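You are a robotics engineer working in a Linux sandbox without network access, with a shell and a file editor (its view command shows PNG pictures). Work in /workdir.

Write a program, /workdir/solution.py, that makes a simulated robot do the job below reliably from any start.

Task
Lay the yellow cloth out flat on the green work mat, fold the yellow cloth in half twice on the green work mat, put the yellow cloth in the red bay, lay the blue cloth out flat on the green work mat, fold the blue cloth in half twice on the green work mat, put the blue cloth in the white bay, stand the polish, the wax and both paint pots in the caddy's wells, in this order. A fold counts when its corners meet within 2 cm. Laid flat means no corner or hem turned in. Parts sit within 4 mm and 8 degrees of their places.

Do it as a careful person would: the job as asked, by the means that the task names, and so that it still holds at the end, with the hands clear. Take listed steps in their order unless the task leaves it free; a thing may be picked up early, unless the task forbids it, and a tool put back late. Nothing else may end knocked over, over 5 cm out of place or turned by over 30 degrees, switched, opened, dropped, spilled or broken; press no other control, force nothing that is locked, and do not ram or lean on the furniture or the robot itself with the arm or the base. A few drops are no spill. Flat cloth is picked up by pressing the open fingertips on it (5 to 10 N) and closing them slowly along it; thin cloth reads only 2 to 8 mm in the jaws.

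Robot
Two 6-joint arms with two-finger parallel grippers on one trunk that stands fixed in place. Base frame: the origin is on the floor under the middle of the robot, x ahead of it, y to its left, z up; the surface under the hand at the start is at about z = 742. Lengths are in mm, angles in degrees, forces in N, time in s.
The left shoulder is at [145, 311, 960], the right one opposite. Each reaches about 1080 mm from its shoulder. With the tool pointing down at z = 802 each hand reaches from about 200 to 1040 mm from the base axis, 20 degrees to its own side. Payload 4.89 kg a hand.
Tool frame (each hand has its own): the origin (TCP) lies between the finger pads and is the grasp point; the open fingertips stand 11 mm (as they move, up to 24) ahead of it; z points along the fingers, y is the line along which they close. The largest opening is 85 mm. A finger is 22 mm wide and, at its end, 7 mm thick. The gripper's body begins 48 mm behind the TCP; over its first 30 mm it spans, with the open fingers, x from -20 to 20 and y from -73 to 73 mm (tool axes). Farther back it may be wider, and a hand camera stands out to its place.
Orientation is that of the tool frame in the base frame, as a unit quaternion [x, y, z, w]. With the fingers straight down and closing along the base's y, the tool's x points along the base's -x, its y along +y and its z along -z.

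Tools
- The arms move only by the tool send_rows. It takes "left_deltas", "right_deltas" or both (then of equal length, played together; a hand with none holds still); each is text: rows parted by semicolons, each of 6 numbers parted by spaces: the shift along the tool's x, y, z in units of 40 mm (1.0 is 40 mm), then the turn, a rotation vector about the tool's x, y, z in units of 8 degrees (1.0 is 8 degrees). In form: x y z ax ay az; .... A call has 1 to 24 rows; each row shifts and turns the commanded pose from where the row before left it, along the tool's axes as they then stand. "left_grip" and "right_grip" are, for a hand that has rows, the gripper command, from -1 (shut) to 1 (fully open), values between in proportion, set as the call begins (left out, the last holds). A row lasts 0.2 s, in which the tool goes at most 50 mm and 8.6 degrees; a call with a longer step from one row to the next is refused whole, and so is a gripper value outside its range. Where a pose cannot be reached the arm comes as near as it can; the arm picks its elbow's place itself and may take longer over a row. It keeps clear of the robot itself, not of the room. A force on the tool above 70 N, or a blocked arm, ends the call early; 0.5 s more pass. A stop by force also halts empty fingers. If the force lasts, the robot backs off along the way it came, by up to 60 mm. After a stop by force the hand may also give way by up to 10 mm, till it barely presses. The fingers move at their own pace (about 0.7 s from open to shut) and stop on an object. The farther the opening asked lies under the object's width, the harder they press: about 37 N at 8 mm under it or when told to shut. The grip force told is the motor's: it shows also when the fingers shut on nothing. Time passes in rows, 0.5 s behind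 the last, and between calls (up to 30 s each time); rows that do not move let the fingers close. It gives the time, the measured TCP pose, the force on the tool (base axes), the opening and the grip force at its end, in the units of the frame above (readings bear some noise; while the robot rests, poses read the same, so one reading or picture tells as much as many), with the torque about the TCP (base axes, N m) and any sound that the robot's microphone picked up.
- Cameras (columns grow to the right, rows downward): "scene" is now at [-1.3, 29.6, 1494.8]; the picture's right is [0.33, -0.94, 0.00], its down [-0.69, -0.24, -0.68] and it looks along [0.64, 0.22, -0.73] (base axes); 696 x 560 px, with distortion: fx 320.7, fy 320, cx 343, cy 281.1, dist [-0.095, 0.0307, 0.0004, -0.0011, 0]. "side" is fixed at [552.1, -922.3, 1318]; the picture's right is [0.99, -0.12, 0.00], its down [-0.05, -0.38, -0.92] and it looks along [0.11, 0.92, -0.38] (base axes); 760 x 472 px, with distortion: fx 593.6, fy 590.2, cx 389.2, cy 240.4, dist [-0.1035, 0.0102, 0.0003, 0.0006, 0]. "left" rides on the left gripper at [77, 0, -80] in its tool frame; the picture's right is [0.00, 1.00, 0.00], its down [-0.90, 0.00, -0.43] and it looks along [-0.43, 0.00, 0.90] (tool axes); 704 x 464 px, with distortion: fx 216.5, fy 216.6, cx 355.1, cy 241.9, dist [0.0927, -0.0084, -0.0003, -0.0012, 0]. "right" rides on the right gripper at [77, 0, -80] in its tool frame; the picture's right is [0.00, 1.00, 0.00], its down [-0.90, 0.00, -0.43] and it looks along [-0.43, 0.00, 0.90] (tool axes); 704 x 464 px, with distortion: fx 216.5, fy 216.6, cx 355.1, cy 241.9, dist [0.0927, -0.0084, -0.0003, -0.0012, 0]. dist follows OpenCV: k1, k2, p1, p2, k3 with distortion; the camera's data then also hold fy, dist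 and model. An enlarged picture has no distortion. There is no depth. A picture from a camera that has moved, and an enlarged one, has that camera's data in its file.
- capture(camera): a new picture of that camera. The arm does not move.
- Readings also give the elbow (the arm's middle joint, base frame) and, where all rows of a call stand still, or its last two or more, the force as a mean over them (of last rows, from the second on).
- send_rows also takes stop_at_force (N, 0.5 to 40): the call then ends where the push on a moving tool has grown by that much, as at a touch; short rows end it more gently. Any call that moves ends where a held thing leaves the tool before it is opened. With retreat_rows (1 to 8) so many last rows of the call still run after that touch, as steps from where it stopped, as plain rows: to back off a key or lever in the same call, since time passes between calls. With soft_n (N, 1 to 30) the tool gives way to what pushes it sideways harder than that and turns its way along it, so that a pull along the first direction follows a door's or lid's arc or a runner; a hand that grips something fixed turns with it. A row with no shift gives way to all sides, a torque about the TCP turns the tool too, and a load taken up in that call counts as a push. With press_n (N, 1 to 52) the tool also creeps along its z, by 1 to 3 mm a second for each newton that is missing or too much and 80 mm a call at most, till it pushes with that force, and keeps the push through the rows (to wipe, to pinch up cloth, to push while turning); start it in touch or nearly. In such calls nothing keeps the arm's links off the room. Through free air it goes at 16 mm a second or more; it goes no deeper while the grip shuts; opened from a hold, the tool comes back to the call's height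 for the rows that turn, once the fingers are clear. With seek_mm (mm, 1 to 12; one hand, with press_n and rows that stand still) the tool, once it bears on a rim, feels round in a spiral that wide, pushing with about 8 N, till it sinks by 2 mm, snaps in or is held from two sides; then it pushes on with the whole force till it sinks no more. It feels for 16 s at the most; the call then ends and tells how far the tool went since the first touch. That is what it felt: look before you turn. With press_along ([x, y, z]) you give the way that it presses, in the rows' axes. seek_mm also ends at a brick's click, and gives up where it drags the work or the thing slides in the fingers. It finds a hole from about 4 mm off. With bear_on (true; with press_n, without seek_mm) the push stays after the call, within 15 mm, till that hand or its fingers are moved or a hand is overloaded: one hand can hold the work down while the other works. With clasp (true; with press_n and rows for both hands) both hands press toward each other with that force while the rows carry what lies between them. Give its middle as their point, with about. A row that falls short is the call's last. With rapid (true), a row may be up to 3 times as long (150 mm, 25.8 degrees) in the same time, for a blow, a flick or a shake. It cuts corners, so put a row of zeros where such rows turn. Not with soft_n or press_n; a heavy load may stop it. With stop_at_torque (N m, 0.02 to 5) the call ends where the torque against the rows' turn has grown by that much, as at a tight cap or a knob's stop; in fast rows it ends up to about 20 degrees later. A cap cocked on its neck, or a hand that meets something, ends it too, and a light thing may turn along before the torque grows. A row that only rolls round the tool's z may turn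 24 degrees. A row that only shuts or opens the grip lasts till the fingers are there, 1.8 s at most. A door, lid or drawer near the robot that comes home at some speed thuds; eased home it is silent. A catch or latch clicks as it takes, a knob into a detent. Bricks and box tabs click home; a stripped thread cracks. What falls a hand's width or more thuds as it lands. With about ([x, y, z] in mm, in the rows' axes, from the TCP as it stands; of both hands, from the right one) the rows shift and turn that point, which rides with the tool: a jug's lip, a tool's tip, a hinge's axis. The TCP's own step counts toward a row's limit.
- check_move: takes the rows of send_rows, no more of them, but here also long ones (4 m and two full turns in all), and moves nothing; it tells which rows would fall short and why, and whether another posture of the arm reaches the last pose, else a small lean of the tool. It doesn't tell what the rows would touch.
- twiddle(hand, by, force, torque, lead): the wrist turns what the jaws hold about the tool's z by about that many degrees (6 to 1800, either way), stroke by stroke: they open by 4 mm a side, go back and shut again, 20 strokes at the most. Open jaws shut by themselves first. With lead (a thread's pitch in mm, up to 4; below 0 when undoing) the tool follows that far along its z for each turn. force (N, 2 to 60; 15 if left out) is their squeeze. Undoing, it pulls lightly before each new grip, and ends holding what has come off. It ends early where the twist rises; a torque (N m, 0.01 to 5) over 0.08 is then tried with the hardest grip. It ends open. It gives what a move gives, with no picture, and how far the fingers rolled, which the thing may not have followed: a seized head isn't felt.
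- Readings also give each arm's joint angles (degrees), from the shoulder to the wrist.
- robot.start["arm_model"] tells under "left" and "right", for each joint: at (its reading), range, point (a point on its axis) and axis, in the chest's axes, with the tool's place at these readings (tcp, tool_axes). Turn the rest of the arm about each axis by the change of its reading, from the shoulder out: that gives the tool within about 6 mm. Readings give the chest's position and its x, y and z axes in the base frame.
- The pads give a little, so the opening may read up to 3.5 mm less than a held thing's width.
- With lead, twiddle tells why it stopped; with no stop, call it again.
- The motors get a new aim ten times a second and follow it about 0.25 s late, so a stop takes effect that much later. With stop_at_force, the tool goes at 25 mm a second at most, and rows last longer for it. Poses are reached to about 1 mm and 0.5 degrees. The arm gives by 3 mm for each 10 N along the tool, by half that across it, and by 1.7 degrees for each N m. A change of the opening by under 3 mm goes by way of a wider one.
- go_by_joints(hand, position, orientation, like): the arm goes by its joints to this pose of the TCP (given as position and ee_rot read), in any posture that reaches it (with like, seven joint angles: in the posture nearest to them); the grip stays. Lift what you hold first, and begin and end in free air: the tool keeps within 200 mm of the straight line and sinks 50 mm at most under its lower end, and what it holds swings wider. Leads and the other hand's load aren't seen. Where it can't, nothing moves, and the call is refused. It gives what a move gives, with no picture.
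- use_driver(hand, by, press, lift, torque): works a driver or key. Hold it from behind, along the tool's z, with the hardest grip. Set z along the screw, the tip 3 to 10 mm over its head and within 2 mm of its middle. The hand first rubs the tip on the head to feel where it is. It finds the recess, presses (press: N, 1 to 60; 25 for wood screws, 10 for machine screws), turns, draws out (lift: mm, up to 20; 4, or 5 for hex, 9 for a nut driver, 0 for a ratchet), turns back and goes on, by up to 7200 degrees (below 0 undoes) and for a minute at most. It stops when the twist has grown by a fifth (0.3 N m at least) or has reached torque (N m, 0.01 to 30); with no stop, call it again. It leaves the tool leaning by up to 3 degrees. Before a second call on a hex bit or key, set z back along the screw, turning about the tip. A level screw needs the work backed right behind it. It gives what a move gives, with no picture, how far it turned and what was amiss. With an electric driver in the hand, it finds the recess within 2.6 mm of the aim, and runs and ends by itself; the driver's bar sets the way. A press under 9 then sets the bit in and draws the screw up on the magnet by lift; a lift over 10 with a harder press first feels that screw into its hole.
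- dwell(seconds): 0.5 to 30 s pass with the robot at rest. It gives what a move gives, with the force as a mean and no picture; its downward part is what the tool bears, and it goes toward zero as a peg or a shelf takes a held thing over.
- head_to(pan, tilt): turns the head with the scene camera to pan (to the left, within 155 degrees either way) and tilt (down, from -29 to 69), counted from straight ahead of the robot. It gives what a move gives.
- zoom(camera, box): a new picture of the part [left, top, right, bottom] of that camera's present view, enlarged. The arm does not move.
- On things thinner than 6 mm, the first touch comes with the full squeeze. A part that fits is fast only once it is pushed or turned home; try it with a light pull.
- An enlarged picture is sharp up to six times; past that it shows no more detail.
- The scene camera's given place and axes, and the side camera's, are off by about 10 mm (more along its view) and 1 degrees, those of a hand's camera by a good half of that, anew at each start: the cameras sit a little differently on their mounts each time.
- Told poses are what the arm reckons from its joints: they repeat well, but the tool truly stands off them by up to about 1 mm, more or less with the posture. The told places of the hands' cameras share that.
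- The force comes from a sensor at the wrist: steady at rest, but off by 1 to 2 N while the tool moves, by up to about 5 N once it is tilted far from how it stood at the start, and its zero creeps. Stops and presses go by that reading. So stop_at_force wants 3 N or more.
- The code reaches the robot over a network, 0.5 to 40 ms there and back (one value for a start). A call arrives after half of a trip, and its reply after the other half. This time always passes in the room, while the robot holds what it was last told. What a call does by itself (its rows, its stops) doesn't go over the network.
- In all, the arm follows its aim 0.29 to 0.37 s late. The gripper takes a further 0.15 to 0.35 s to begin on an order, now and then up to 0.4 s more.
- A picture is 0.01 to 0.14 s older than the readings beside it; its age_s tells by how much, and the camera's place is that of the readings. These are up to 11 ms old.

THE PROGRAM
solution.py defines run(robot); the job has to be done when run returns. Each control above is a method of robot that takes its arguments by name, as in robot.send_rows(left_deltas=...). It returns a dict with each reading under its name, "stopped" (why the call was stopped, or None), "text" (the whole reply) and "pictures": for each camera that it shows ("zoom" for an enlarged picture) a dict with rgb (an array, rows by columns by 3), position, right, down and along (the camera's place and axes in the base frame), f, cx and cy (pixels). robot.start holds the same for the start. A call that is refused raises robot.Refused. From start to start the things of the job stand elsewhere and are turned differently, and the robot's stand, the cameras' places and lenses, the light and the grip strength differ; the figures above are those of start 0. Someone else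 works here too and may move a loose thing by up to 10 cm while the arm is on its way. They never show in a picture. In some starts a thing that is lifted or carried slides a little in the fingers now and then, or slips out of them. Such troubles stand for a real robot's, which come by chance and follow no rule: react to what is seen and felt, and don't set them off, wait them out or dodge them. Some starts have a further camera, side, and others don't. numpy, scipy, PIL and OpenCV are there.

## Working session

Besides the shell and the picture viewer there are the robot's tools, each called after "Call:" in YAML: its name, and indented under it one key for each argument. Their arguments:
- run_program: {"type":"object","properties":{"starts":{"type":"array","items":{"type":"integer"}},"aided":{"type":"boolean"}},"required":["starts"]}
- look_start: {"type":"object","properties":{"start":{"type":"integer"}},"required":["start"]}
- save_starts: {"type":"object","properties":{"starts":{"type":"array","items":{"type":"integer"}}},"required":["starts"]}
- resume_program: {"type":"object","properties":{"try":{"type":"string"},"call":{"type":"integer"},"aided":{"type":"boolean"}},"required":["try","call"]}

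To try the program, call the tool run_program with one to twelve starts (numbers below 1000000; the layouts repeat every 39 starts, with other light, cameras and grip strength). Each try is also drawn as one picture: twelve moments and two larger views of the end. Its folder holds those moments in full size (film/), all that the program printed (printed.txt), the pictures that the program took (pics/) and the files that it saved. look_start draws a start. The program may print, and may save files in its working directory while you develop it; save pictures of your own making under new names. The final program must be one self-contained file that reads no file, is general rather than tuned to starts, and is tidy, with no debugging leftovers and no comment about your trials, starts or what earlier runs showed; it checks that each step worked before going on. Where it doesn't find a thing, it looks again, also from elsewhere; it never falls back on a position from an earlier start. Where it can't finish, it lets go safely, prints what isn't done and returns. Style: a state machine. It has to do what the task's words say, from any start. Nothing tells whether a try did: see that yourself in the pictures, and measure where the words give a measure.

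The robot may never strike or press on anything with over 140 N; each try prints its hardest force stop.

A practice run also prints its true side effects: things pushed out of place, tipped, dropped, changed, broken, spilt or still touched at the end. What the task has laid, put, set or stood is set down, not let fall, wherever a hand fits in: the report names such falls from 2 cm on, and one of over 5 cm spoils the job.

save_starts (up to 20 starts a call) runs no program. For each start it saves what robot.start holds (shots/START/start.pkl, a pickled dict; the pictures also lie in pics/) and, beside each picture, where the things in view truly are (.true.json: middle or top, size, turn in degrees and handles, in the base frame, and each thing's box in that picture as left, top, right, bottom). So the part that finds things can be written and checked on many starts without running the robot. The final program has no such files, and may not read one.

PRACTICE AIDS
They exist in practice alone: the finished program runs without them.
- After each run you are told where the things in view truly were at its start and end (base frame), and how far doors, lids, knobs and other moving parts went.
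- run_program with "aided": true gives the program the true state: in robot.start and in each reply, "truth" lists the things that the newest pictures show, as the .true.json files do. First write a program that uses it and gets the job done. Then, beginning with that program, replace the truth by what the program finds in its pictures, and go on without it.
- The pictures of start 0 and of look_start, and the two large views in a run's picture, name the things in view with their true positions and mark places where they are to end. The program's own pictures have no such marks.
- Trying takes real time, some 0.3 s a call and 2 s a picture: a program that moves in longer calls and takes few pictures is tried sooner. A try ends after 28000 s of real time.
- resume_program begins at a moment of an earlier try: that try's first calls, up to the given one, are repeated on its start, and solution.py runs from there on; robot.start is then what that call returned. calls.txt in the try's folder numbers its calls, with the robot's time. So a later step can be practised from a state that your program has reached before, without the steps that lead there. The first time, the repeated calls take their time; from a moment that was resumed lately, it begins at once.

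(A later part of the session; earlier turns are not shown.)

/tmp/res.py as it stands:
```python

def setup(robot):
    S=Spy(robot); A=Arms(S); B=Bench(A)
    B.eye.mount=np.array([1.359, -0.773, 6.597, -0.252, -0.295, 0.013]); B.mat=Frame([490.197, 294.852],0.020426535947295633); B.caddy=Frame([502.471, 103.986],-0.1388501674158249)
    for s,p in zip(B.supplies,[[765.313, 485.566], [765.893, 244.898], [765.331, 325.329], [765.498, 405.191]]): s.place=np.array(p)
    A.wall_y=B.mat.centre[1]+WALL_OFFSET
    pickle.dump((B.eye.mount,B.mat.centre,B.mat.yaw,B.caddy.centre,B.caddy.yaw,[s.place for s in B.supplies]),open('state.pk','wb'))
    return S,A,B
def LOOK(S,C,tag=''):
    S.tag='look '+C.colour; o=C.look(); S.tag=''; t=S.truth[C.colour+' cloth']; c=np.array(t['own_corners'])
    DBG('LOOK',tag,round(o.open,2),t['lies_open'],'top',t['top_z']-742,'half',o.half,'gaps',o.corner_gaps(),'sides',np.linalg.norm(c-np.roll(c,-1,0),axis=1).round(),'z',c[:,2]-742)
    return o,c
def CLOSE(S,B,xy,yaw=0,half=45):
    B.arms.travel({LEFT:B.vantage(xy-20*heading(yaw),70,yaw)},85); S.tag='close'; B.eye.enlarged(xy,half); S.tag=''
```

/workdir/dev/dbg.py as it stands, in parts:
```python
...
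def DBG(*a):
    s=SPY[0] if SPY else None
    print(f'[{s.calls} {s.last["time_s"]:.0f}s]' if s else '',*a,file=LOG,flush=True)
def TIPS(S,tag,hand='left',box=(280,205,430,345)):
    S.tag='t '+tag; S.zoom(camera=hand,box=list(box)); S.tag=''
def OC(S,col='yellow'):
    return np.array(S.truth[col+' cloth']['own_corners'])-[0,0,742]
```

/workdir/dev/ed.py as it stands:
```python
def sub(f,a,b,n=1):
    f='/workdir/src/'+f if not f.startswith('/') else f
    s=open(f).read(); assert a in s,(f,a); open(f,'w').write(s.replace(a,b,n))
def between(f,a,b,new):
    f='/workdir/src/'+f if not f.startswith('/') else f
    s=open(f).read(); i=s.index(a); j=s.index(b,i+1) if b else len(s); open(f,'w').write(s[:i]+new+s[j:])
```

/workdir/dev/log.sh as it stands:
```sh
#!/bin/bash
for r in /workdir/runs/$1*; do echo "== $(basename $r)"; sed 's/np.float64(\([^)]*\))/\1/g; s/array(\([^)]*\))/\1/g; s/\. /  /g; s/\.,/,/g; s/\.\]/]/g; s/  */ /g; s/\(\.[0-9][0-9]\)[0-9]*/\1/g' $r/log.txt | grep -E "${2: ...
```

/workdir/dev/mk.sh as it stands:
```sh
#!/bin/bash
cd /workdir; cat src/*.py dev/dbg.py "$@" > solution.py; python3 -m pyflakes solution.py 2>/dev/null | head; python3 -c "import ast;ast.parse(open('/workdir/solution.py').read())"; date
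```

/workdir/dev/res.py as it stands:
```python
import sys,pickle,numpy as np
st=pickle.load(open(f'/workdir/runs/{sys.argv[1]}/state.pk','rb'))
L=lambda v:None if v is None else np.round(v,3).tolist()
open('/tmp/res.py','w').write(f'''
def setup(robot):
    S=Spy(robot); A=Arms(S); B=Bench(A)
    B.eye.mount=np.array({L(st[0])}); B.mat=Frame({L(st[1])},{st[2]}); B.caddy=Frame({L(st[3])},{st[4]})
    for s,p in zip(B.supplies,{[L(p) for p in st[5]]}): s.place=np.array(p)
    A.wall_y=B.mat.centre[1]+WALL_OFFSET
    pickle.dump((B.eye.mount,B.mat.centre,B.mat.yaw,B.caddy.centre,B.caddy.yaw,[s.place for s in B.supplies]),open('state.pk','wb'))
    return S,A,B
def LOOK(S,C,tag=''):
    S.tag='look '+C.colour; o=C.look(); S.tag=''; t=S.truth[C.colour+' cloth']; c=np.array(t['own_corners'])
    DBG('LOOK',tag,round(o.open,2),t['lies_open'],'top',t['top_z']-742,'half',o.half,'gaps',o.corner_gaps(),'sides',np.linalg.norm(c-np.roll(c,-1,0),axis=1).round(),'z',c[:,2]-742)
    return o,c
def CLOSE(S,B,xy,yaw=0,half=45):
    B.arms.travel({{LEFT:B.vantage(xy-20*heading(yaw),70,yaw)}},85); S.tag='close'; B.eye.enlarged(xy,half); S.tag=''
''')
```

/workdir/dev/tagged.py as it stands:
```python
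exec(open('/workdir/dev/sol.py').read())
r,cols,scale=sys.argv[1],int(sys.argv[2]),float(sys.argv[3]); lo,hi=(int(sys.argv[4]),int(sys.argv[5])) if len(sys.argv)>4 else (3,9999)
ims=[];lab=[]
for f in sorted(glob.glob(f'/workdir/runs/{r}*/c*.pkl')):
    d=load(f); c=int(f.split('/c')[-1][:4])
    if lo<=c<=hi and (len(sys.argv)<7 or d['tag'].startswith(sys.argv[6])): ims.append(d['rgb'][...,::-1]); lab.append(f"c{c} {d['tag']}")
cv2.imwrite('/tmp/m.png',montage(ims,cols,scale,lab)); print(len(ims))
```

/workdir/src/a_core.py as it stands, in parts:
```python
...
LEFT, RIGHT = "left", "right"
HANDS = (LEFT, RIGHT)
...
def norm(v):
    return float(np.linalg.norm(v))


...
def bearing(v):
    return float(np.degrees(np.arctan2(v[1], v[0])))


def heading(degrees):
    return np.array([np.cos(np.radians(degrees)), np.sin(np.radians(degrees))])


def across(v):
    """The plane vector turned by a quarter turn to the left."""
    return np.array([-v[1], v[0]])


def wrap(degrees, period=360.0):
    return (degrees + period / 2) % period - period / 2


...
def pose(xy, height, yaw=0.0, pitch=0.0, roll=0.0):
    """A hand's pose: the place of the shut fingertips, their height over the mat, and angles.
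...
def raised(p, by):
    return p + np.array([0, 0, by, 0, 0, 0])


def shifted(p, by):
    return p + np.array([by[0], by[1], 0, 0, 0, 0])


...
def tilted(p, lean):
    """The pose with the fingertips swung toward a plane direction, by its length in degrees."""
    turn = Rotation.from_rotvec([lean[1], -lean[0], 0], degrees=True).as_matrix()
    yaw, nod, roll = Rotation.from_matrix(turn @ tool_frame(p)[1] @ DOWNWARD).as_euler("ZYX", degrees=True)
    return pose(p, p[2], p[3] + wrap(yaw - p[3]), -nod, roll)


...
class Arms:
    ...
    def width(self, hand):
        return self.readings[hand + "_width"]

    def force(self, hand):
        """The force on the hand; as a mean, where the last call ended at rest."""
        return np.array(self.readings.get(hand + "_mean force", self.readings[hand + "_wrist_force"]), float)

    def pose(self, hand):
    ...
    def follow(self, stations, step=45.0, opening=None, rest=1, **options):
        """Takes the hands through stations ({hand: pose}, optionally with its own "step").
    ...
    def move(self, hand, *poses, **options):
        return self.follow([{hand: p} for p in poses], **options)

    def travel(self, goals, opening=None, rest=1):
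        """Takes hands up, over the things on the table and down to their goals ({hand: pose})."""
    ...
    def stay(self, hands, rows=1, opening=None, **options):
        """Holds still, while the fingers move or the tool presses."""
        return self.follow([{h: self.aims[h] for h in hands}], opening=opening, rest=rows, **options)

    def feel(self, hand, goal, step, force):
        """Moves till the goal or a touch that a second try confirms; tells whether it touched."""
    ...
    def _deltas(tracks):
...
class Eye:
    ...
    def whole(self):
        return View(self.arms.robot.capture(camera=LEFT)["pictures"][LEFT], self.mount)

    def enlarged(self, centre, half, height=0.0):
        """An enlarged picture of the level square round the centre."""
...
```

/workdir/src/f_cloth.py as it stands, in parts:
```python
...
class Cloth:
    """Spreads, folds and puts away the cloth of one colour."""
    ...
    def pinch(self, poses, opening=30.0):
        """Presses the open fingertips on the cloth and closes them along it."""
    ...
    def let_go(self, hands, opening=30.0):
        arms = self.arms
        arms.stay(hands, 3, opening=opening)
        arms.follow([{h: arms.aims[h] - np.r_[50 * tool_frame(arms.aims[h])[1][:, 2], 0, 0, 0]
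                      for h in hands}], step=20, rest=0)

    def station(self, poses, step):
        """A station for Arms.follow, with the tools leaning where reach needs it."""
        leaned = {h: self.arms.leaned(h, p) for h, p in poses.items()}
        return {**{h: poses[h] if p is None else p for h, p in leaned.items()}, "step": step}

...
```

Call:
resume_program:
  try: "013_start12"
  call: 110
  aided: true

```text
start 12: the program ran to its end; ended at 267 s after 33 calls; force stops 0; side effects: none; picture: runs/028_start12/film.png
truly, at the start (base frame, mm): yellow cloth middle [425.0, 711.0, 754.0], its own corners [[379.0, 789.0, 741.0], [395.0, 702.0, 741.0], [444.0, 616.0, 741.0], [548.0, 722.0, 744.0]], 32% lying open; green work mat top [490.0, 295.0, 742.0], turned -90.0 degrees; red bay top [389.0, 103.0, 746.0], turned -90.0 degrees; blue cloth middle [694.0, 679.0, 755.0], its own corners [[597.0, 716.0, 749.0], [680.0, 655.0, 741.0], [820.0, 611.0, 741.0], [679.0, 782.0, 745.0]], 38% lying open; white bay top [617.0, 103.0, 746.0], turned -90.0 degrees; polish bottle middle [427.0, 443.0, 786.0], turned 62.0 degrees; wax tin middle [425.0, 355.0, 760.0], turned 136.0 degrees; paint pot middle [649.0, 417.0, 762.0], turned -49.0 degrees; paint pot middle [522.0, 295.0, 762.0], turned -166.0 degrees; polishing caddy middle [503.0, 103.0, 752.0], turned -90.0 degrees; instruction sheet middle [385.0, -150.0, 750.0], its own corners [[273.0, -87.0, 750.0], [288.0, -235.0, 750.0], [497.0, -213.0, 750.0], [482.0, -66.0, 750.0]], 100% lying open
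truly, at the end (base frame, mm): yellow cloth middle [574.0, 377.0, 751.0], its own corners [[587.0, 262.0, 749.0], [576.0, 356.0, 743.0], [499.0, 342.0, 750.0], [509.0, 337.0, 758.0]], 31% lying open; green work mat top [490.0, 295.0, 742.0], turned -90.0 degrees; red bay top [389.0, 103.0, 746.0], turned -90.0 degrees; blue cloth middle [694.0, 679.0, 755.0], its own corners [[597.0, 716.0, 749.0], [680.0, 655.0, 741.0], [820.0, 611.0, 741.0], [679.0, 782.0, 745.0]], 38% lying open; white bay top [617.0, 103.0, 746.0], turned -90.0 degrees; polish bottle middle [765.0, 485.0, 784.0], turned 62.0 degrees; wax tin middle [766.0, 245.0, 758.0], turned 136.0 degrees; paint pot middle [766.0, 405.0, 760.0], turned -49.0 degrees; paint pot middle [766.0, 325.0, 760.0], turned -166.0 degrees; polishing caddy middle [503.0, 103.0, 752.0], turned -90.0 degrees; instruction sheet middle [385.0, -150.0, 750.0], its own corners [[273.0, -87.0, 750.0], [288.0, -235.0, 750.0], [497.0, -213.0, 750.0], [482.0, -66.0, 750.0]], 100% lying open
```

```bash
cd /workdir; dev/log.sh 028;  rm /tmp/m.png; python3 dev/tagged.py 028 4 0.5 3 999 
```

```text
== 028_start12
[9 223s] shut [1.2, 0.7] ('l', 2.4, 1.97) ('r', 2.0, 3.46)
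[10 223s] [624 223 1 626 460 10 424 507 3 405 257 1]
[11 226s] up [451 245 22 483 479 36 466 502 20 453 258 21]
[13 230s] over (2.4, [ 0 , 1 , -1.8], [623 , 463.2, 9.9, -98.2, 0.2, -35.1]) (2.0, [-0.5, 0.1, -0.6], [603.3, 243.7, 10.2, 82.7, 8.2, 26.4])
[17 238s] LOOK fold1 0.53 0.5 top 12.0 half [ 66.3 131.8] gaps [7.9 6.4 4.6 5.1] sides [233 36 248 13] z [1 1 6 2]
[17 238s] [492 234 1 532 464 1 512 494 6 491 247 2]
[23 251s] shut [1.2] ('l', 2.0, 2.25)
[24 251s] [494 236 2 533 461 1 505 474 8 494 255 2]
[25 255s] up [545 257 7 576 354 1 500 322 19 519 299 13]
[27 258s] over (2.0, [ 0.1, -0.1, 1 ], [570.5, 449.5, 9.7, -5.1, 0.1, -35.1])
[31 264s] LOOK fold2 0.33 0.31 top 32.0 half [ 71 108.3] gaps [54.1 42.2 32.1 39.3] sides [ 95 79 14 109] z [ 7 1 8 16]
[31 264s] [587 262 7 576 356 1 499 342 8 509 337 16]
7
```

View /tmp/m.png

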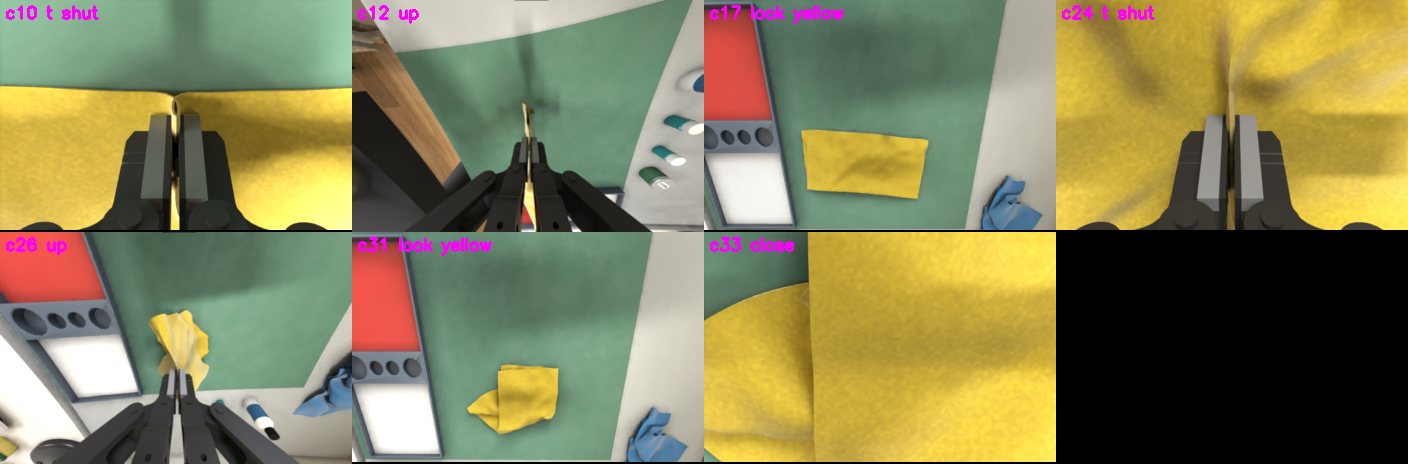

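```bash
cd /workdir && sed -n '126,128p' runs/028_start12/calls.txt; cat > dev/e13.py <<'E'
def edge_pinch(A,h,edge,n,inside,op,push,roll,steps=1,keep=0.0):
    """n: inward normal"""
    nat=0 if h==LEFT else 30; yaw=nat+wrap(bearing(n)-90-nat,180)
    p=tilted(pose(edge+inside*n,0,yaw),roll*n)
    A.move(h,raised(p,35),raised(p,7),opening=op,rest=0); A.feel(h,raised(p,-9),2,3); z=A.pose(h)[2]
    A.move(h,raised(A.aims[h],-push),rest=0); ret=lambda w:np.interp(w,[25,40,60],[0,1.4,4.8]); last=op
    for w in np.linspace(op,0,steps+1)[1:]:
        A.move(h,raised(shifted(A.aims[h],keep*(last-w)/2*n),ret(last)-ret(w)),opening=w); last=w
    DBG(h[0],inside,op,push,roll,steps,keep,'z',z,A.pose(h)[2],'F',A.force(h)[2],'w',A.width(h))
    return p
def run(robot):
    S,A,B=setup(robot); C=Cloth(B,'yellow')
    o,c=LOOK(S,C); f=heading(o.frame.yaw+90); s=-across(f)
    def E(side,x):
        p=o.frame.centre+side*125*f+x*s; return o.rim[np.linalg.norm(o.rim-p,axis=1).argmin()]-side*6*f
    A.move(LEFT,pose([520,600],200))
    for h,side,x,args in ((RIGHT,-1,-45,(20,30,2.8,0)),(RIGHT,-1,10,(16,46,2,1.5)),(LEFT,1,15,(14,44,1.3,1.5,3,1.0)),(LEFT,1,-40,(22,60,1.3,1.5,3,0))):
        if h==LEFT and x>0: A.move(RIGHT,pose([450,100],150,30))
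        p=edge_pinch(A,h,E(side,x),-side*f,*args); TIPS(S,'shut',h)
        A.move(h,raised(A.aims[h],30),step=10); TIPS(S,'lift',h,(240,170,470,400)); DBG(A.width(h),OC(S).ravel())
        A.move(h,raised(p,6),step=10,rest=0); A.stay([h],1,opening=40); A.move(h,raised(p,35),rest=0)
    LOOK(S,C)
E
dev/mk.sh /tmp/res.py dev/e13.py
```

```text
126 237.7 s send_rows
127 237.7 s zoom
128 240.4 s send_rows
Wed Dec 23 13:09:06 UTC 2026
```

Call:
resume_program:
  try: "028_start12"
  call: 127
  aided: true

```text
start 12: the program ran to its end; ended at 300 s after 55 calls; force stops 0; side effects: none; picture: runs/029_start12/film.png
truly, at the start (base frame, mm): yellow cloth middle [425.0, 711.0, 754.0], its own corners [[379.0, 789.0, 741.0], [395.0, 702.0, 741.0], [444.0, 616.0, 741.0], [548.0, 722.0, 744.0]], 32% lying open; green work mat top [490.0, 295.0, 742.0], turned -90.0 degrees; red bay top [389.0, 103.0, 746.0], turned -90.0 degrees; blue cloth middle [694.0, 679.0, 755.0], its own corners [[597.0, 716.0, 749.0], [680.0, 655.0, 741.0], [820.0, 611.0, 741.0], [679.0, 782.0, 745.0]], 38% lying open; white bay top [617.0, 103.0, 746.0], turned -90.0 degrees; polish bottle middle [427.0, 443.0, 786.0], turned 62.0 degrees; wax tin middle [425.0, 355.0, 760.0], turned 136.0 degrees; paint pot middle [649.0, 417.0, 762.0], turned -49.0 degrees; paint pot middle [522.0, 295.0, 762.0], turned -166.0 degrees; polishing caddy middle [503.0, 103.0, 752.0], turned -90.0 degrees; instruction sheet middle [385.0, -150.0, 750.0], its own corners [[273.0, -87.0, 750.0], [288.0, -235.0, 750.0], [497.0, -213.0, 750.0], [482.0, -66.0, 750.0]], 100% lying open
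truly, at the end (base frame, mm): yellow cloth middle [557.0, 376.0, 745.0], its own corners [[491.0, 251.0, 743.0], [531.0, 478.0, 743.0], [519.0, 490.0, 767.0], [484.0, 276.0, 743.0]], 48% lying open; green work mat top [490.0, 295.0, 742.0], turned -90.0 degrees; red bay top [389.0, 103.0, 746.0], turned -90.0 degrees; blue cloth middle [694.0, 679.0, 755.0], its own corners [[597.0, 716.0, 749.0], [680.0, 655.0, 741.0], [820.0, 611.0, 741.0], [679.0, 782.0, 745.0]], 38% lying open; white bay top [617.0, 103.0, 746.0], turned -90.0 degrees; polish bottle middle [765.0, 485.0, 784.0], turned 62.0 degrees; wax tin middle [766.0, 245.0, 758.0], turned 136.0 degrees; paint pot middle [766.0, 405.0, 760.0], turned -49.0 degrees; paint pot middle [766.0, 325.0, 760.0], turned -166.0 degrees; instruction sheet middle [385.0, -150.0, 750.0], its own corners [[273.0, -87.0, 750.0], [288.0, -235.0, 750.0], [497.0, -213.0, 750.0], [482.0, -66.0, 750.0]], 100% lying open; polishing caddy middle [503.0, 103.0, 752.0], turned -90.0 degrees
truly, parts that move: parts scale tare button slides from 0 (shut) to 2 (open) mm: -0 at the start, -0 to -0 on the way, -0 at the end
```

```bash
cd /workdir; dev/log.sh 029;  rm /tmp/m.png; python3 dev/tagged.py 029 4 0.5 4 999 
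```

```text
== 029_start12
[3 239s] LOOK 0.53 0.5 top 12.0 half [ 66.2 132 ] gaps [7.7 6.3 4.5 4.7] sides [233 36 248 13] z [1 1 6 2]
[9 249s] r 20 30 2.8 0 1 0.0 z 1.5 1.80 F 4.9 w 2.0
[12 251s] 2.0 [489 228 5 527 455 1 506 484 6 492 260 30]
[20 261s] r 16 46 2 1.5 1 0.0 z -0.39 1.40 F 3.6 w 2.7
[23 262s] 2.7 [519 221 16 530 443 1 509 469 8 502 234 27]
[34 277s] l 14 44 1.3 1.5 3 1.0 z -0.88 1.90 F 5.6 w 1.7
[37 278s] 1.4 [505 215 1 531 442 1 533 471 9 495 232 1]
[47 292s] l 22 60 1.3 1.5 3 0 z -3.89 1.70 F 5.86 w 6.5
[50 294s] 6.5 [491 251 1 531 463 29 525 468 66 484 276 1]
[55 300s] LOOK 0.51 0.48 top 25.0 half [ 65.4 130.5] gaps [11.7 12.4 5.3 19.1] sides [230 29 218 26] z [ 1 1 25 1]
9
```

View /tmp/m.png

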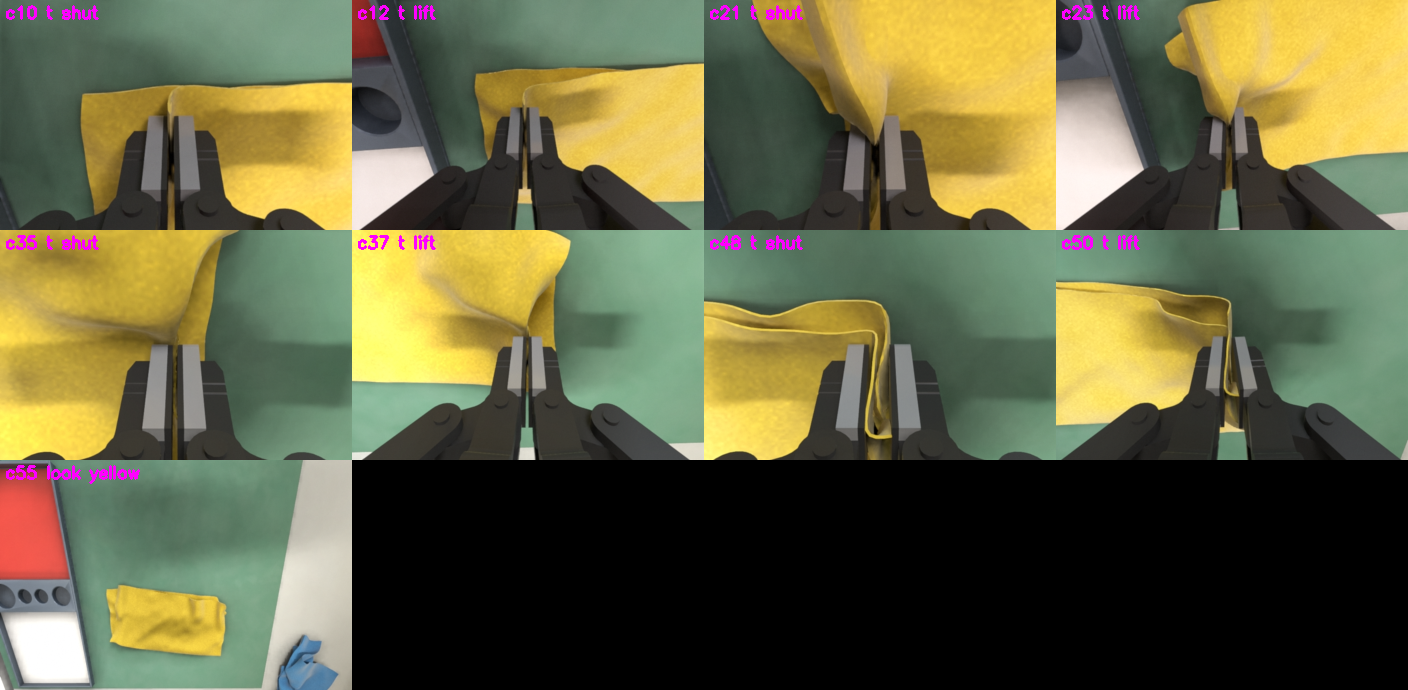

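```bash
cd /workdir && cat > dev/e14.py <<'E'
def nudge(A,h,p,by,push=0.8):
    lo=11*np.sin(np.radians(abs(p[4])))
    A.move(h,raised(p,30),raised(p,7+lo),rest=0); A.feel(h,raised(p,-5),2,3)
    q=raised(A.aims[h],-push); A.move(h,q,shifted(q,by),step=3,rest=2); A.move(h,raised(A.aims[h],25),rest=0)
def run(robot):
    S,A,B=setup(robot); C=Cloth(B,'yellow')
    o,c=LOOK(S,C); f=heading(o.frame.yaw+90); s=-across(f)
    near=lambda p:o.rim[np.linalg.norm(o.rim-p,axis=1).argmin()]
    N=near(o.frame.centre-66*s); O=near(o.frame.centre+66*s); yaw=o.frame.yaw; DBG(N,O,yaw)
    g={RIGHT:pose(N+11*s,0,yaw,20),LEFT:pose(O-9*s,0,yaw,-20)}
    DBG(S.check_move(**A._deltas({h:[A.aims[h],raised(g[h],115),g[h]] for h in HANDS}))['text'])
    A.travel({h:raised(g[h],30) for h in HANDS},30); S.tag='a'; B.eye.enlarged(N,50)
    nudge(A,RIGHT,shifted(g[RIGHT],8*s),9*s); DBG('nudged',OC(S).ravel()); B.eye.enlarged(N,50)
    C.pinch(g); TIPS(S,'shut'); TIPS(S,'shut',RIGHT); DBG(OC(S).ravel())
    def st(way): return [C.station({h:tilted(pose(g[h][:2]-x*f,hh,g[h][3],g[h][4]),tr*30*f) for h in g},16) for x,hh,tr in way]
    back=60
    A.follow(st(((0,135,0),(-back,135,0))),rest=3); DBG('up',OC(S).ravel(),*[(A.width(h),A.force(h)) for h in g]); S.tag='up'; C.bench.eye.whole()
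    A.follow(st([(x-back,hh,tr) for x,hh,tr in ((15,115,0),(50,90,0.4),(100,50,1),(135,22,1),(150,13,1))]),rest=1); DBG('over',*[(A.width(h),A.force(h),A.pose(h)) for h in g])
    C.let_go(list(g))
    o,c=LOOK(S,C,'fold2'); DBG(OC(S).ravel())
    CLOSE(S,B,c[1,:2],-45); CLOSE(S,B,o.frame.centre-60*s-60*f,45)
E
dev/mk.sh /tmp/res.py dev/e14.py
```

```text
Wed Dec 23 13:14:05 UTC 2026
```

Call:
resume_program:
  try: "028_start12"
  call: 127
  aided: true

```text
start 12: the program crashed; ended at 271 s after 29 calls; force stops 0; side effects: pk yellow cloth is still touched; picture: runs/030_start12/film.png
truly, at the start (base frame, mm): yellow cloth middle [425.0, 711.0, 754.0], its own corners [[379.0, 789.0, 741.0], [395.0, 702.0, 741.0], [444.0, 616.0, 741.0], [548.0, 722.0, 744.0]], 32% lying open; green work mat top [490.0, 295.0, 742.0], turned -90.0 degrees; red bay top [389.0, 103.0, 746.0], turned -90.0 degrees; blue cloth middle [694.0, 679.0, 755.0], its own corners [[597.0, 716.0, 749.0], [680.0, 655.0, 741.0], [820.0, 611.0, 741.0], [679.0, 782.0, 745.0]], 38% lying open; white bay top [617.0, 103.0, 746.0], turned -90.0 degrees; polish bottle middle [427.0, 443.0, 786.0], turned 62.0 degrees; wax tin middle [425.0, 355.0, 760.0], turned 136.0 degrees; paint pot middle [649.0, 417.0, 762.0], turned -49.0 degrees; paint pot middle [522.0, 295.0, 762.0], turned -166.0 degrees; polishing caddy middle [503.0, 103.0, 752.0], turned -90.0 degrees; instruction sheet middle [385.0, -150.0, 750.0], its own corners [[273.0, -87.0, 750.0], [288.0, -235.0, 750.0], [497.0, -213.0, 750.0], [482.0, -66.0, 750.0]], 100% lying open
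truly, at the end (base frame, mm): yellow cloth middle [567.0, 357.0, 745.0], its own corners [[513.0, 229.0, 744.0], [538.0, 457.0, 743.0], [517.0, 481.0, 749.0], [511.0, 242.0, 744.0]], 47% lying open; green work mat top [490.0, 295.0, 742.0], turned -90.0 degrees; red bay top [389.0, 103.0, 746.0], turned -90.0 degrees; blue cloth middle [694.0, 679.0, 755.0], its own corners [[597.0, 716.0, 749.0], [680.0, 655.0, 741.0], [820.0, 611.0, 741.0], [679.0, 782.0, 745.0]], 38% lying open; white bay top [617.0, 103.0, 746.0], turned -90.0 degrees; polish bottle middle [765.0, 485.0, 784.0], turned 62.0 degrees; wax tin middle [766.0, 245.0, 758.0], turned 136.0 degrees; paint pot middle [766.0, 405.0, 760.0], turned -49.0 degrees; paint pot middle [766.0, 325.0, 760.0], turned -166.0 degrees; polishing caddy middle [503.0, 103.0, 752.0], turned -90.0 degrees
Traceback (most recent call last):
  File "solution.py", line 1042, in run
    C.pinch(g); TIPS(S,'shut'); TIPS(S,'shut',RIGHT); DBG(OC(S).ravel())
    ~~~~~~~^^^
  File "solution.py", line 876, in pinch
    raise Setback("the fingers missed the cloth")
<run_path>.Setback: the fingers missed the cloth
```

```bash
cd /workdir; dev/log.sh 030;  rm /tmp/m.png; python3 dev/tagged.py 030 4 0.5 4 999 
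```

```text
== 030_start12
[3 239s] LOOK 0.53 0.5 top 12.0 half [ 66.1 131.9] gaps [7.7 6.4 4.5 4.8] sides [233 36 248 13] z [1 1 6 2]
[3 239s] [498.2 365.8] [626.2 353.9] -5.07
[4 239s] every row is in reach
[11 249s] nudged [493 236 2 535 462 1 513 491 5 493 249 2]
[20 260s] shut [3.4, 4.4] ('r', 0.0, 4.06) ('l', 2.0, 5.37)
[27 269s] shut [3.3] ('r', 0.0, 6.18)
2
```

View /tmp/m.png

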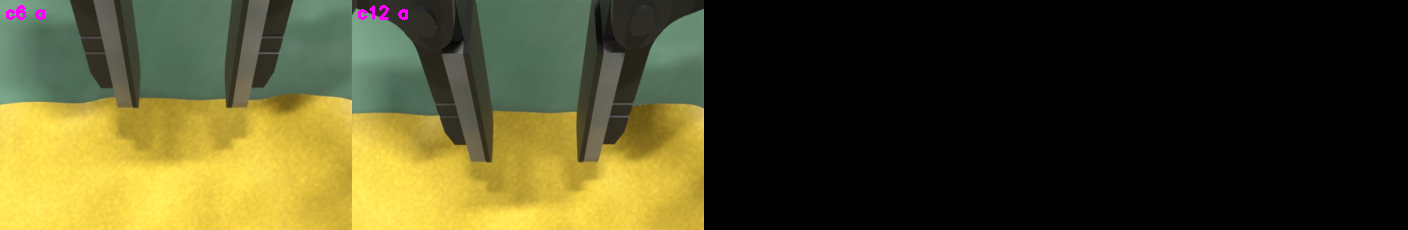

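```bash
cd /workdir && python3 - <<'E'
exec(open('dev/ed.py').read())
s=open('dev/e14.py').read(); open('dev/e15.py','w').write(s[:s.index('def run')]+'''
def run(robot):
    S,A,B=setup(robot); C=Cloth(B,'yellow')
    o,c=LOOK(S,C); f=heading(o.frame.yaw+90); s=-across(f)
    near=lambda p:o.rim[np.linalg.norm(o.rim-p,axis=1).argmin()]
    yaw=o.frame.yaw; A.move(LEFT,pose([520,620],250)); h=RIGHT
    def trial(p,push,tag):
        A.move(h,raised(p,30),raised(p,10),opening=30,rest=0); A.feel(h,raised(p,-5),2,3); z=A.pose(h)[2]; A.move(h,raised(A.aims[h],-push),rest=0); TIPS(S,tag,h)
        A.stay([h],1,opening=0); DBG(tag,z,A.force(h)[2],A.width(h)); A.move(h,raised(A.aims[h],22),step=10); TIPS(S,'lift',h)
        A.move(h,raised(p,7),rest=0); A.stay([h],1,opening=30); A.move(h,raised(p,30),rest=0); DBG(OC(S).ravel())
    N=near(o.frame.centre-66*s); trial(pose(N+18*s,0,yaw,20),3,'tilt 10N')
    N=near(o.frame.centre-66*s-70*f); p=pose(N+24*s,0,yaw,20); nudge(A,h,p,16*s,0.3); TIPS(S,'nudged',h); DBG(OC(S).ravel())
    trial(pose(N+18*s,0,yaw,20),1.5,'after nudge')
    N=near(o.frame.centre-66*s+60*f); trial(pose(N+8*s,0,yaw,0),6,'flat 20N')
    A.move(h,pose([450,100],150,30)); LOOK(S,C)
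''')
E
dev/mk.sh /tmp/res.py dev/e15.py
```

```text
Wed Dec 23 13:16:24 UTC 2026
```

Call:
resume_program:
  try: "028_start12"
  call: 127
  aided: true

```text
start 12: the program ran to its end; ended at 296 s after 45 calls; force stops 0; side effects: none; picture: runs/031_start12/film.png
truly, at the start (base frame, mm): yellow cloth middle [425.0, 711.0, 754.0], its own corners [[379.0, 789.0, 741.0], [395.0, 702.0, 741.0], [444.0, 616.0, 741.0], [548.0, 722.0, 744.0]], 32% lying open; green work mat top [490.0, 295.0, 742.0], turned -90.0 degrees; red bay top [389.0, 103.0, 746.0], turned -90.0 degrees; blue cloth middle [694.0, 679.0, 755.0], its own corners [[597.0, 716.0, 749.0], [680.0, 655.0, 741.0], [820.0, 611.0, 741.0], [679.0, 782.0, 745.0]], 38% lying open; white bay top [617.0, 103.0, 746.0], turned -90.0 degrees; polish bottle middle [427.0, 443.0, 786.0], turned 62.0 degrees; wax tin middle [425.0, 355.0, 760.0], turned 136.0 degrees; paint pot middle [649.0, 417.0, 762.0], turned -49.0 degrees; paint pot middle [522.0, 295.0, 762.0], turned -166.0 degrees; polishing caddy middle [503.0, 103.0, 752.0], turned -90.0 degrees; instruction sheet middle [385.0, -150.0, 750.0], its own corners [[273.0, -87.0, 750.0], [288.0, -235.0, 750.0], [497.0, -213.0, 750.0], [482.0, -66.0, 750.0]], 100% lying open
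truly, at the end (base frame, mm): yellow cloth middle [559.0, 364.0, 746.0], its own corners [[491.0, 246.0, 746.0], [533.0, 466.0, 743.0], [501.0, 487.0, 746.0], [493.0, 265.0, 744.0]], 47% lying open; green work mat top [490.0, 295.0, 742.0], turned -90.0 degrees; red bay top [389.0, 103.0, 746.0], turned -90.0 degrees; blue cloth middle [694.0, 679.0, 755.0], its own corners [[597.0, 716.0, 749.0], [680.0, 655.0, 741.0], [820.0, 611.0, 741.0], [679.0, 782.0, 745.0]], 38% lying open; white bay top [617.0, 103.0, 746.0], turned -90.0 degrees; polish bottle middle [765.0, 485.0, 784.0], turned 62.0 degrees; wax tin middle [766.0, 245.0, 758.0], turned 136.0 degrees; paint pot middle [766.0, 405.0, 760.0], turned -49.0 degrees; paint pot middle [766.0, 325.0, 760.0], turned -166.0 degrees; instruction sheet middle [385.0, -150.0, 750.0], its own corners [[273.0, -87.0, 750.0], [288.0, -235.0, 750.0], [497.0, -213.0, 750.0], [482.0, -66.0, 750.0]], 100% lying open; polishing caddy middle [503.0, 103.0, 752.0], turned -90.0 degrees
```

```bash
cd /workdir; dev/log.sh 031;  rm /tmp/m.png; python3 dev/tagged.py 031 4 0.5 4 999 
```

```text
== 031_start12
[3 239s] LOOK 0.53 0.5 top 12.0 half [ 66.2 131.9] gaps [7.6 6.5 4 4.7] sides [233 36 248 13] z [1 1 6 2]
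[10 254s] tilt 10N 5.17 7.07 4.1
[15 258s] [484 244 5 533 466 1 501 487 3 483 262 2]
[21 265s] [493 242 5 533 466 1 501 487 4 493 260 3]
[27 276s] after nudge 5.13 4.41 2.4
[32 280s] [491 246 4 533 466 1 501 487 4 493 265 2]
[33 282s] TEXT ['right hand out of reach, approached as far as the arm can: row 3 (row 3: joint 3 at its end (1 is at the shoulder); short by 29.0 mm and 4.0 degrees)']
[34 283s] TEXT ['right hand out of reach, approached as far as the arm can: row 3 (row 3: joint 3 at its end (1 is at the shoulder); short by 3.0 mm and 0.0 degrees)']
[37 285s] flat 20N 26.37 0.08 0.0
[40 288s] TEXT ['right hand out of reach, approached as far as the arm can: row 1 (row 1: joint 3 at its end (1 is at the shoulder); short by 23.0 mm and 2.0 degrees)']
[42 291s] TEXT ['right hand out of reach, approached as far as the arm can: row 1 (row 1: joint 3 at its end (1 is at the shoulder); short by 31.0 mm and 4.0 degrees)']
[42 291s] [491 246 4 533 466 1 501 487 4 493 265 2]
[45 296s] LOOK 0.51 0.47 top 18.0 half [ 66.4 129.7] gaps [ 8.9 10.7 4.1 6.7] sides [224 38 222 19] z [4 1 4 2]
8
```

View /tmp/m.png

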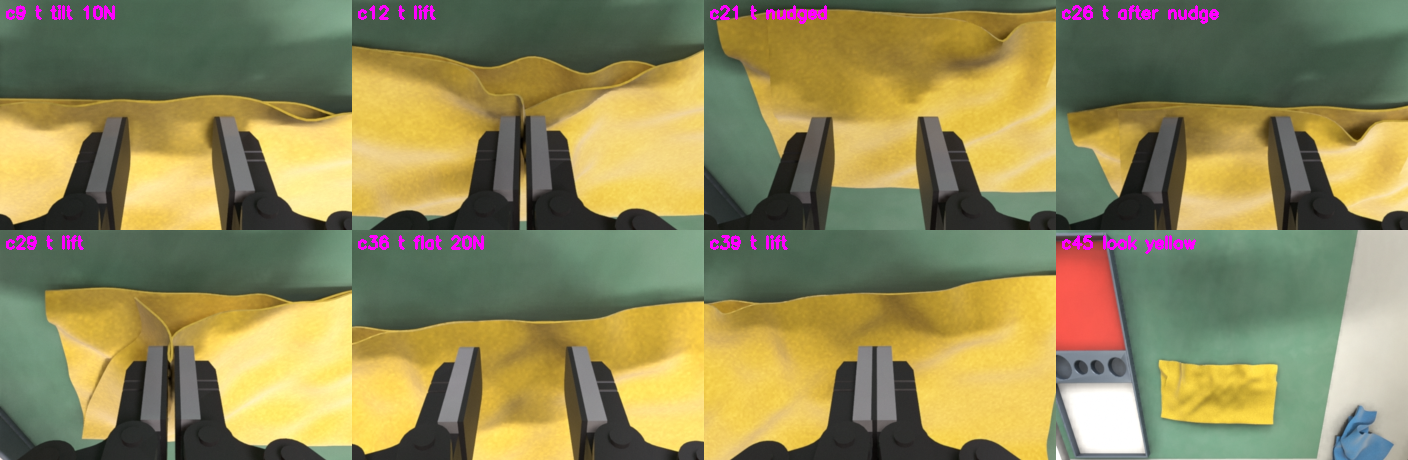

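```bash
cd /workdir && cat > dev/e15.py <<'E'
def run(robot):
    S,A,B=setup(robot); C=Cloth(B,'yellow')
    o,c=LOOK(S,C); f=heading(o.frame.yaw+90); s=-across(f)
    near=lambda p:o.rim[np.linalg.norm(o.rim-p,axis=1).argmin()]
    yaw=o.frame.yaw; A.move(LEFT,pose([520,620],250)); h=RIGHT
    ret=lambda w:np.interp(w,[25,40,60,85],[0,1.4,4.8,13])
    def trial(p,op,n,push,tag):
        A.move(h,raised(p,30),raised(p,10),opening=op,rest=0); A.feel(h,raised(p,-15),2,3); z=A.pose(h)[2]; A.move(h,raised(A.aims[h],-push),rest=0); last=op; F=[]
        for w in np.linspace(op,0,n+1)[1:]:
            A.move(h,raised(A.aims[h],ret(last)-ret(w)),opening=w,rest=1); last=w; F.append(A.force(h)[2])
            if 10<w<32: TIPS(S,tag,h)
        DBG(tag,z,F,A.width(h)); A.move(h,raised(A.aims[h],22),step=10); TIPS(S,'lift',h)
        A.move(h,raised(p,7),rest=0); A.stay([h],1,opening=60); A.move(h,raised(p,40),rest=0); DBG(OC(S).ravel())
    N=near(o.frame.centre-66*s+30*f); trial(pose(N+22*s,0,yaw,20),60,4,2,'60 7N')
    N=near(o.frame.centre-66*s-60*f); trial(pose(N+22*s,0,yaw,20),45,3,4.5,'45 15N')
    A.move(h,pose([450,100],150,30)); LOOK(S,C)
E
dev/mk.sh /tmp/res.py dev/e15.py
```

```text
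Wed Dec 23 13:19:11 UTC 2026
```

Call:
resume_program:
  try: "028_start12"
  call: 127
  aided: true

```text
start 12: the program ran to its end; ended at 288 s after 36 calls; force stops 0; side effects: none; picture: runs/032_start12/film.png
truly, at the start (base frame, mm): yellow cloth middle [425.0, 711.0, 754.0], its own corners [[379.0, 789.0, 741.0], [395.0, 702.0, 741.0], [444.0, 616.0, 741.0], [548.0, 722.0, 744.0]], 32% lying open; green work mat top [490.0, 295.0, 742.0], turned -90.0 degrees; red bay top [389.0, 103.0, 746.0], turned -90.0 degrees; blue cloth middle [694.0, 679.0, 755.0], its own corners [[597.0, 716.0, 749.0], [680.0, 655.0, 741.0], [820.0, 611.0, 741.0], [679.0, 782.0, 745.0]], 38% lying open; white bay top [617.0, 103.0, 746.0], turned -90.0 degrees; polish bottle middle [427.0, 443.0, 786.0], turned 62.0 degrees; wax tin middle [425.0, 355.0, 760.0], turned 136.0 degrees; paint pot middle [649.0, 417.0, 762.0], turned -49.0 degrees; paint pot middle [522.0, 295.0, 762.0], turned -166.0 degrees; polishing caddy middle [503.0, 103.0, 752.0], turned -90.0 degrees; instruction sheet middle [385.0, -150.0, 750.0], its own corners [[273.0, -87.0, 750.0], [288.0, -235.0, 750.0], [497.0, -213.0, 750.0], [482.0, -66.0, 750.0]], 100% lying open
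truly, at the end (base frame, mm): yellow cloth middle [549.0, 370.0, 746.0], its own corners [[468.0, 279.0, 745.0], [529.0, 465.0, 743.0], [503.0, 497.0, 743.0], [471.0, 287.0, 745.0]], 46% lying open; green work mat top [490.0, 295.0, 742.0], turned -90.0 degrees; red bay top [389.0, 103.0, 746.0], turned -90.0 degrees; blue cloth middle [694.0, 679.0, 755.0], its own corners [[597.0, 716.0, 749.0], [680.0, 655.0, 741.0], [820.0, 611.0, 741.0], [679.0, 782.0, 745.0]], 38% lying open; white bay top [617.0, 103.0, 746.0], turned -90.0 degrees; polish bottle middle [765.0, 485.0, 784.0], turned 62.0 degrees; wax tin middle [766.0, 245.0, 758.0], turned 136.0 degrees; paint pot middle [766.0, 405.0, 760.0], turned -49.0 degrees; paint pot middle [766.0, 325.0, 760.0], turned -166.0 degrees; instruction sheet middle [385.0, -150.0, 750.0], its own corners [[273.0, -87.0, 750.0], [288.0, -235.0, 750.0], [497.0, -213.0, 750.0], [482.0, -66.0, 750.0]], 100% lying open; polishing caddy middle [503.0, 103.0, 752.0], turned -90.0 degrees
```

```bash
cd /workdir; dev/log.sh 032;  rm /tmp/m.png; python3 dev/tagged.py 032 4 0.5 4 999 
```

```text
== 032_start12
[3 239s] LOOK 0.53 0.5 top 12.0 half [ 66.1 131.9] gaps [7.7 6.4 4.5 4.8] sides [233 36 248 13] z [1 1 6 2]
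[14 259s] 60 7N 0.55 [4.2, 3.9, 3.9, 5.25] 4.8
[19 264s] [474 262 4 529 464 1 502 496 1 474 281 2]
[28 278s] 45 15N 3.67 [8.7, 7.6, 7.8] 4.1
[33 283s] [468 279 3 529 465 1 503 497 1 471 287 3]
[36 288s] LOOK 0.49 0.46 top 18.0 half [ 68.2 130.2] gaps [26.8 17.9 8.4 10.6] sides [196 41 212 9] z [3 1 1 3]
7
```

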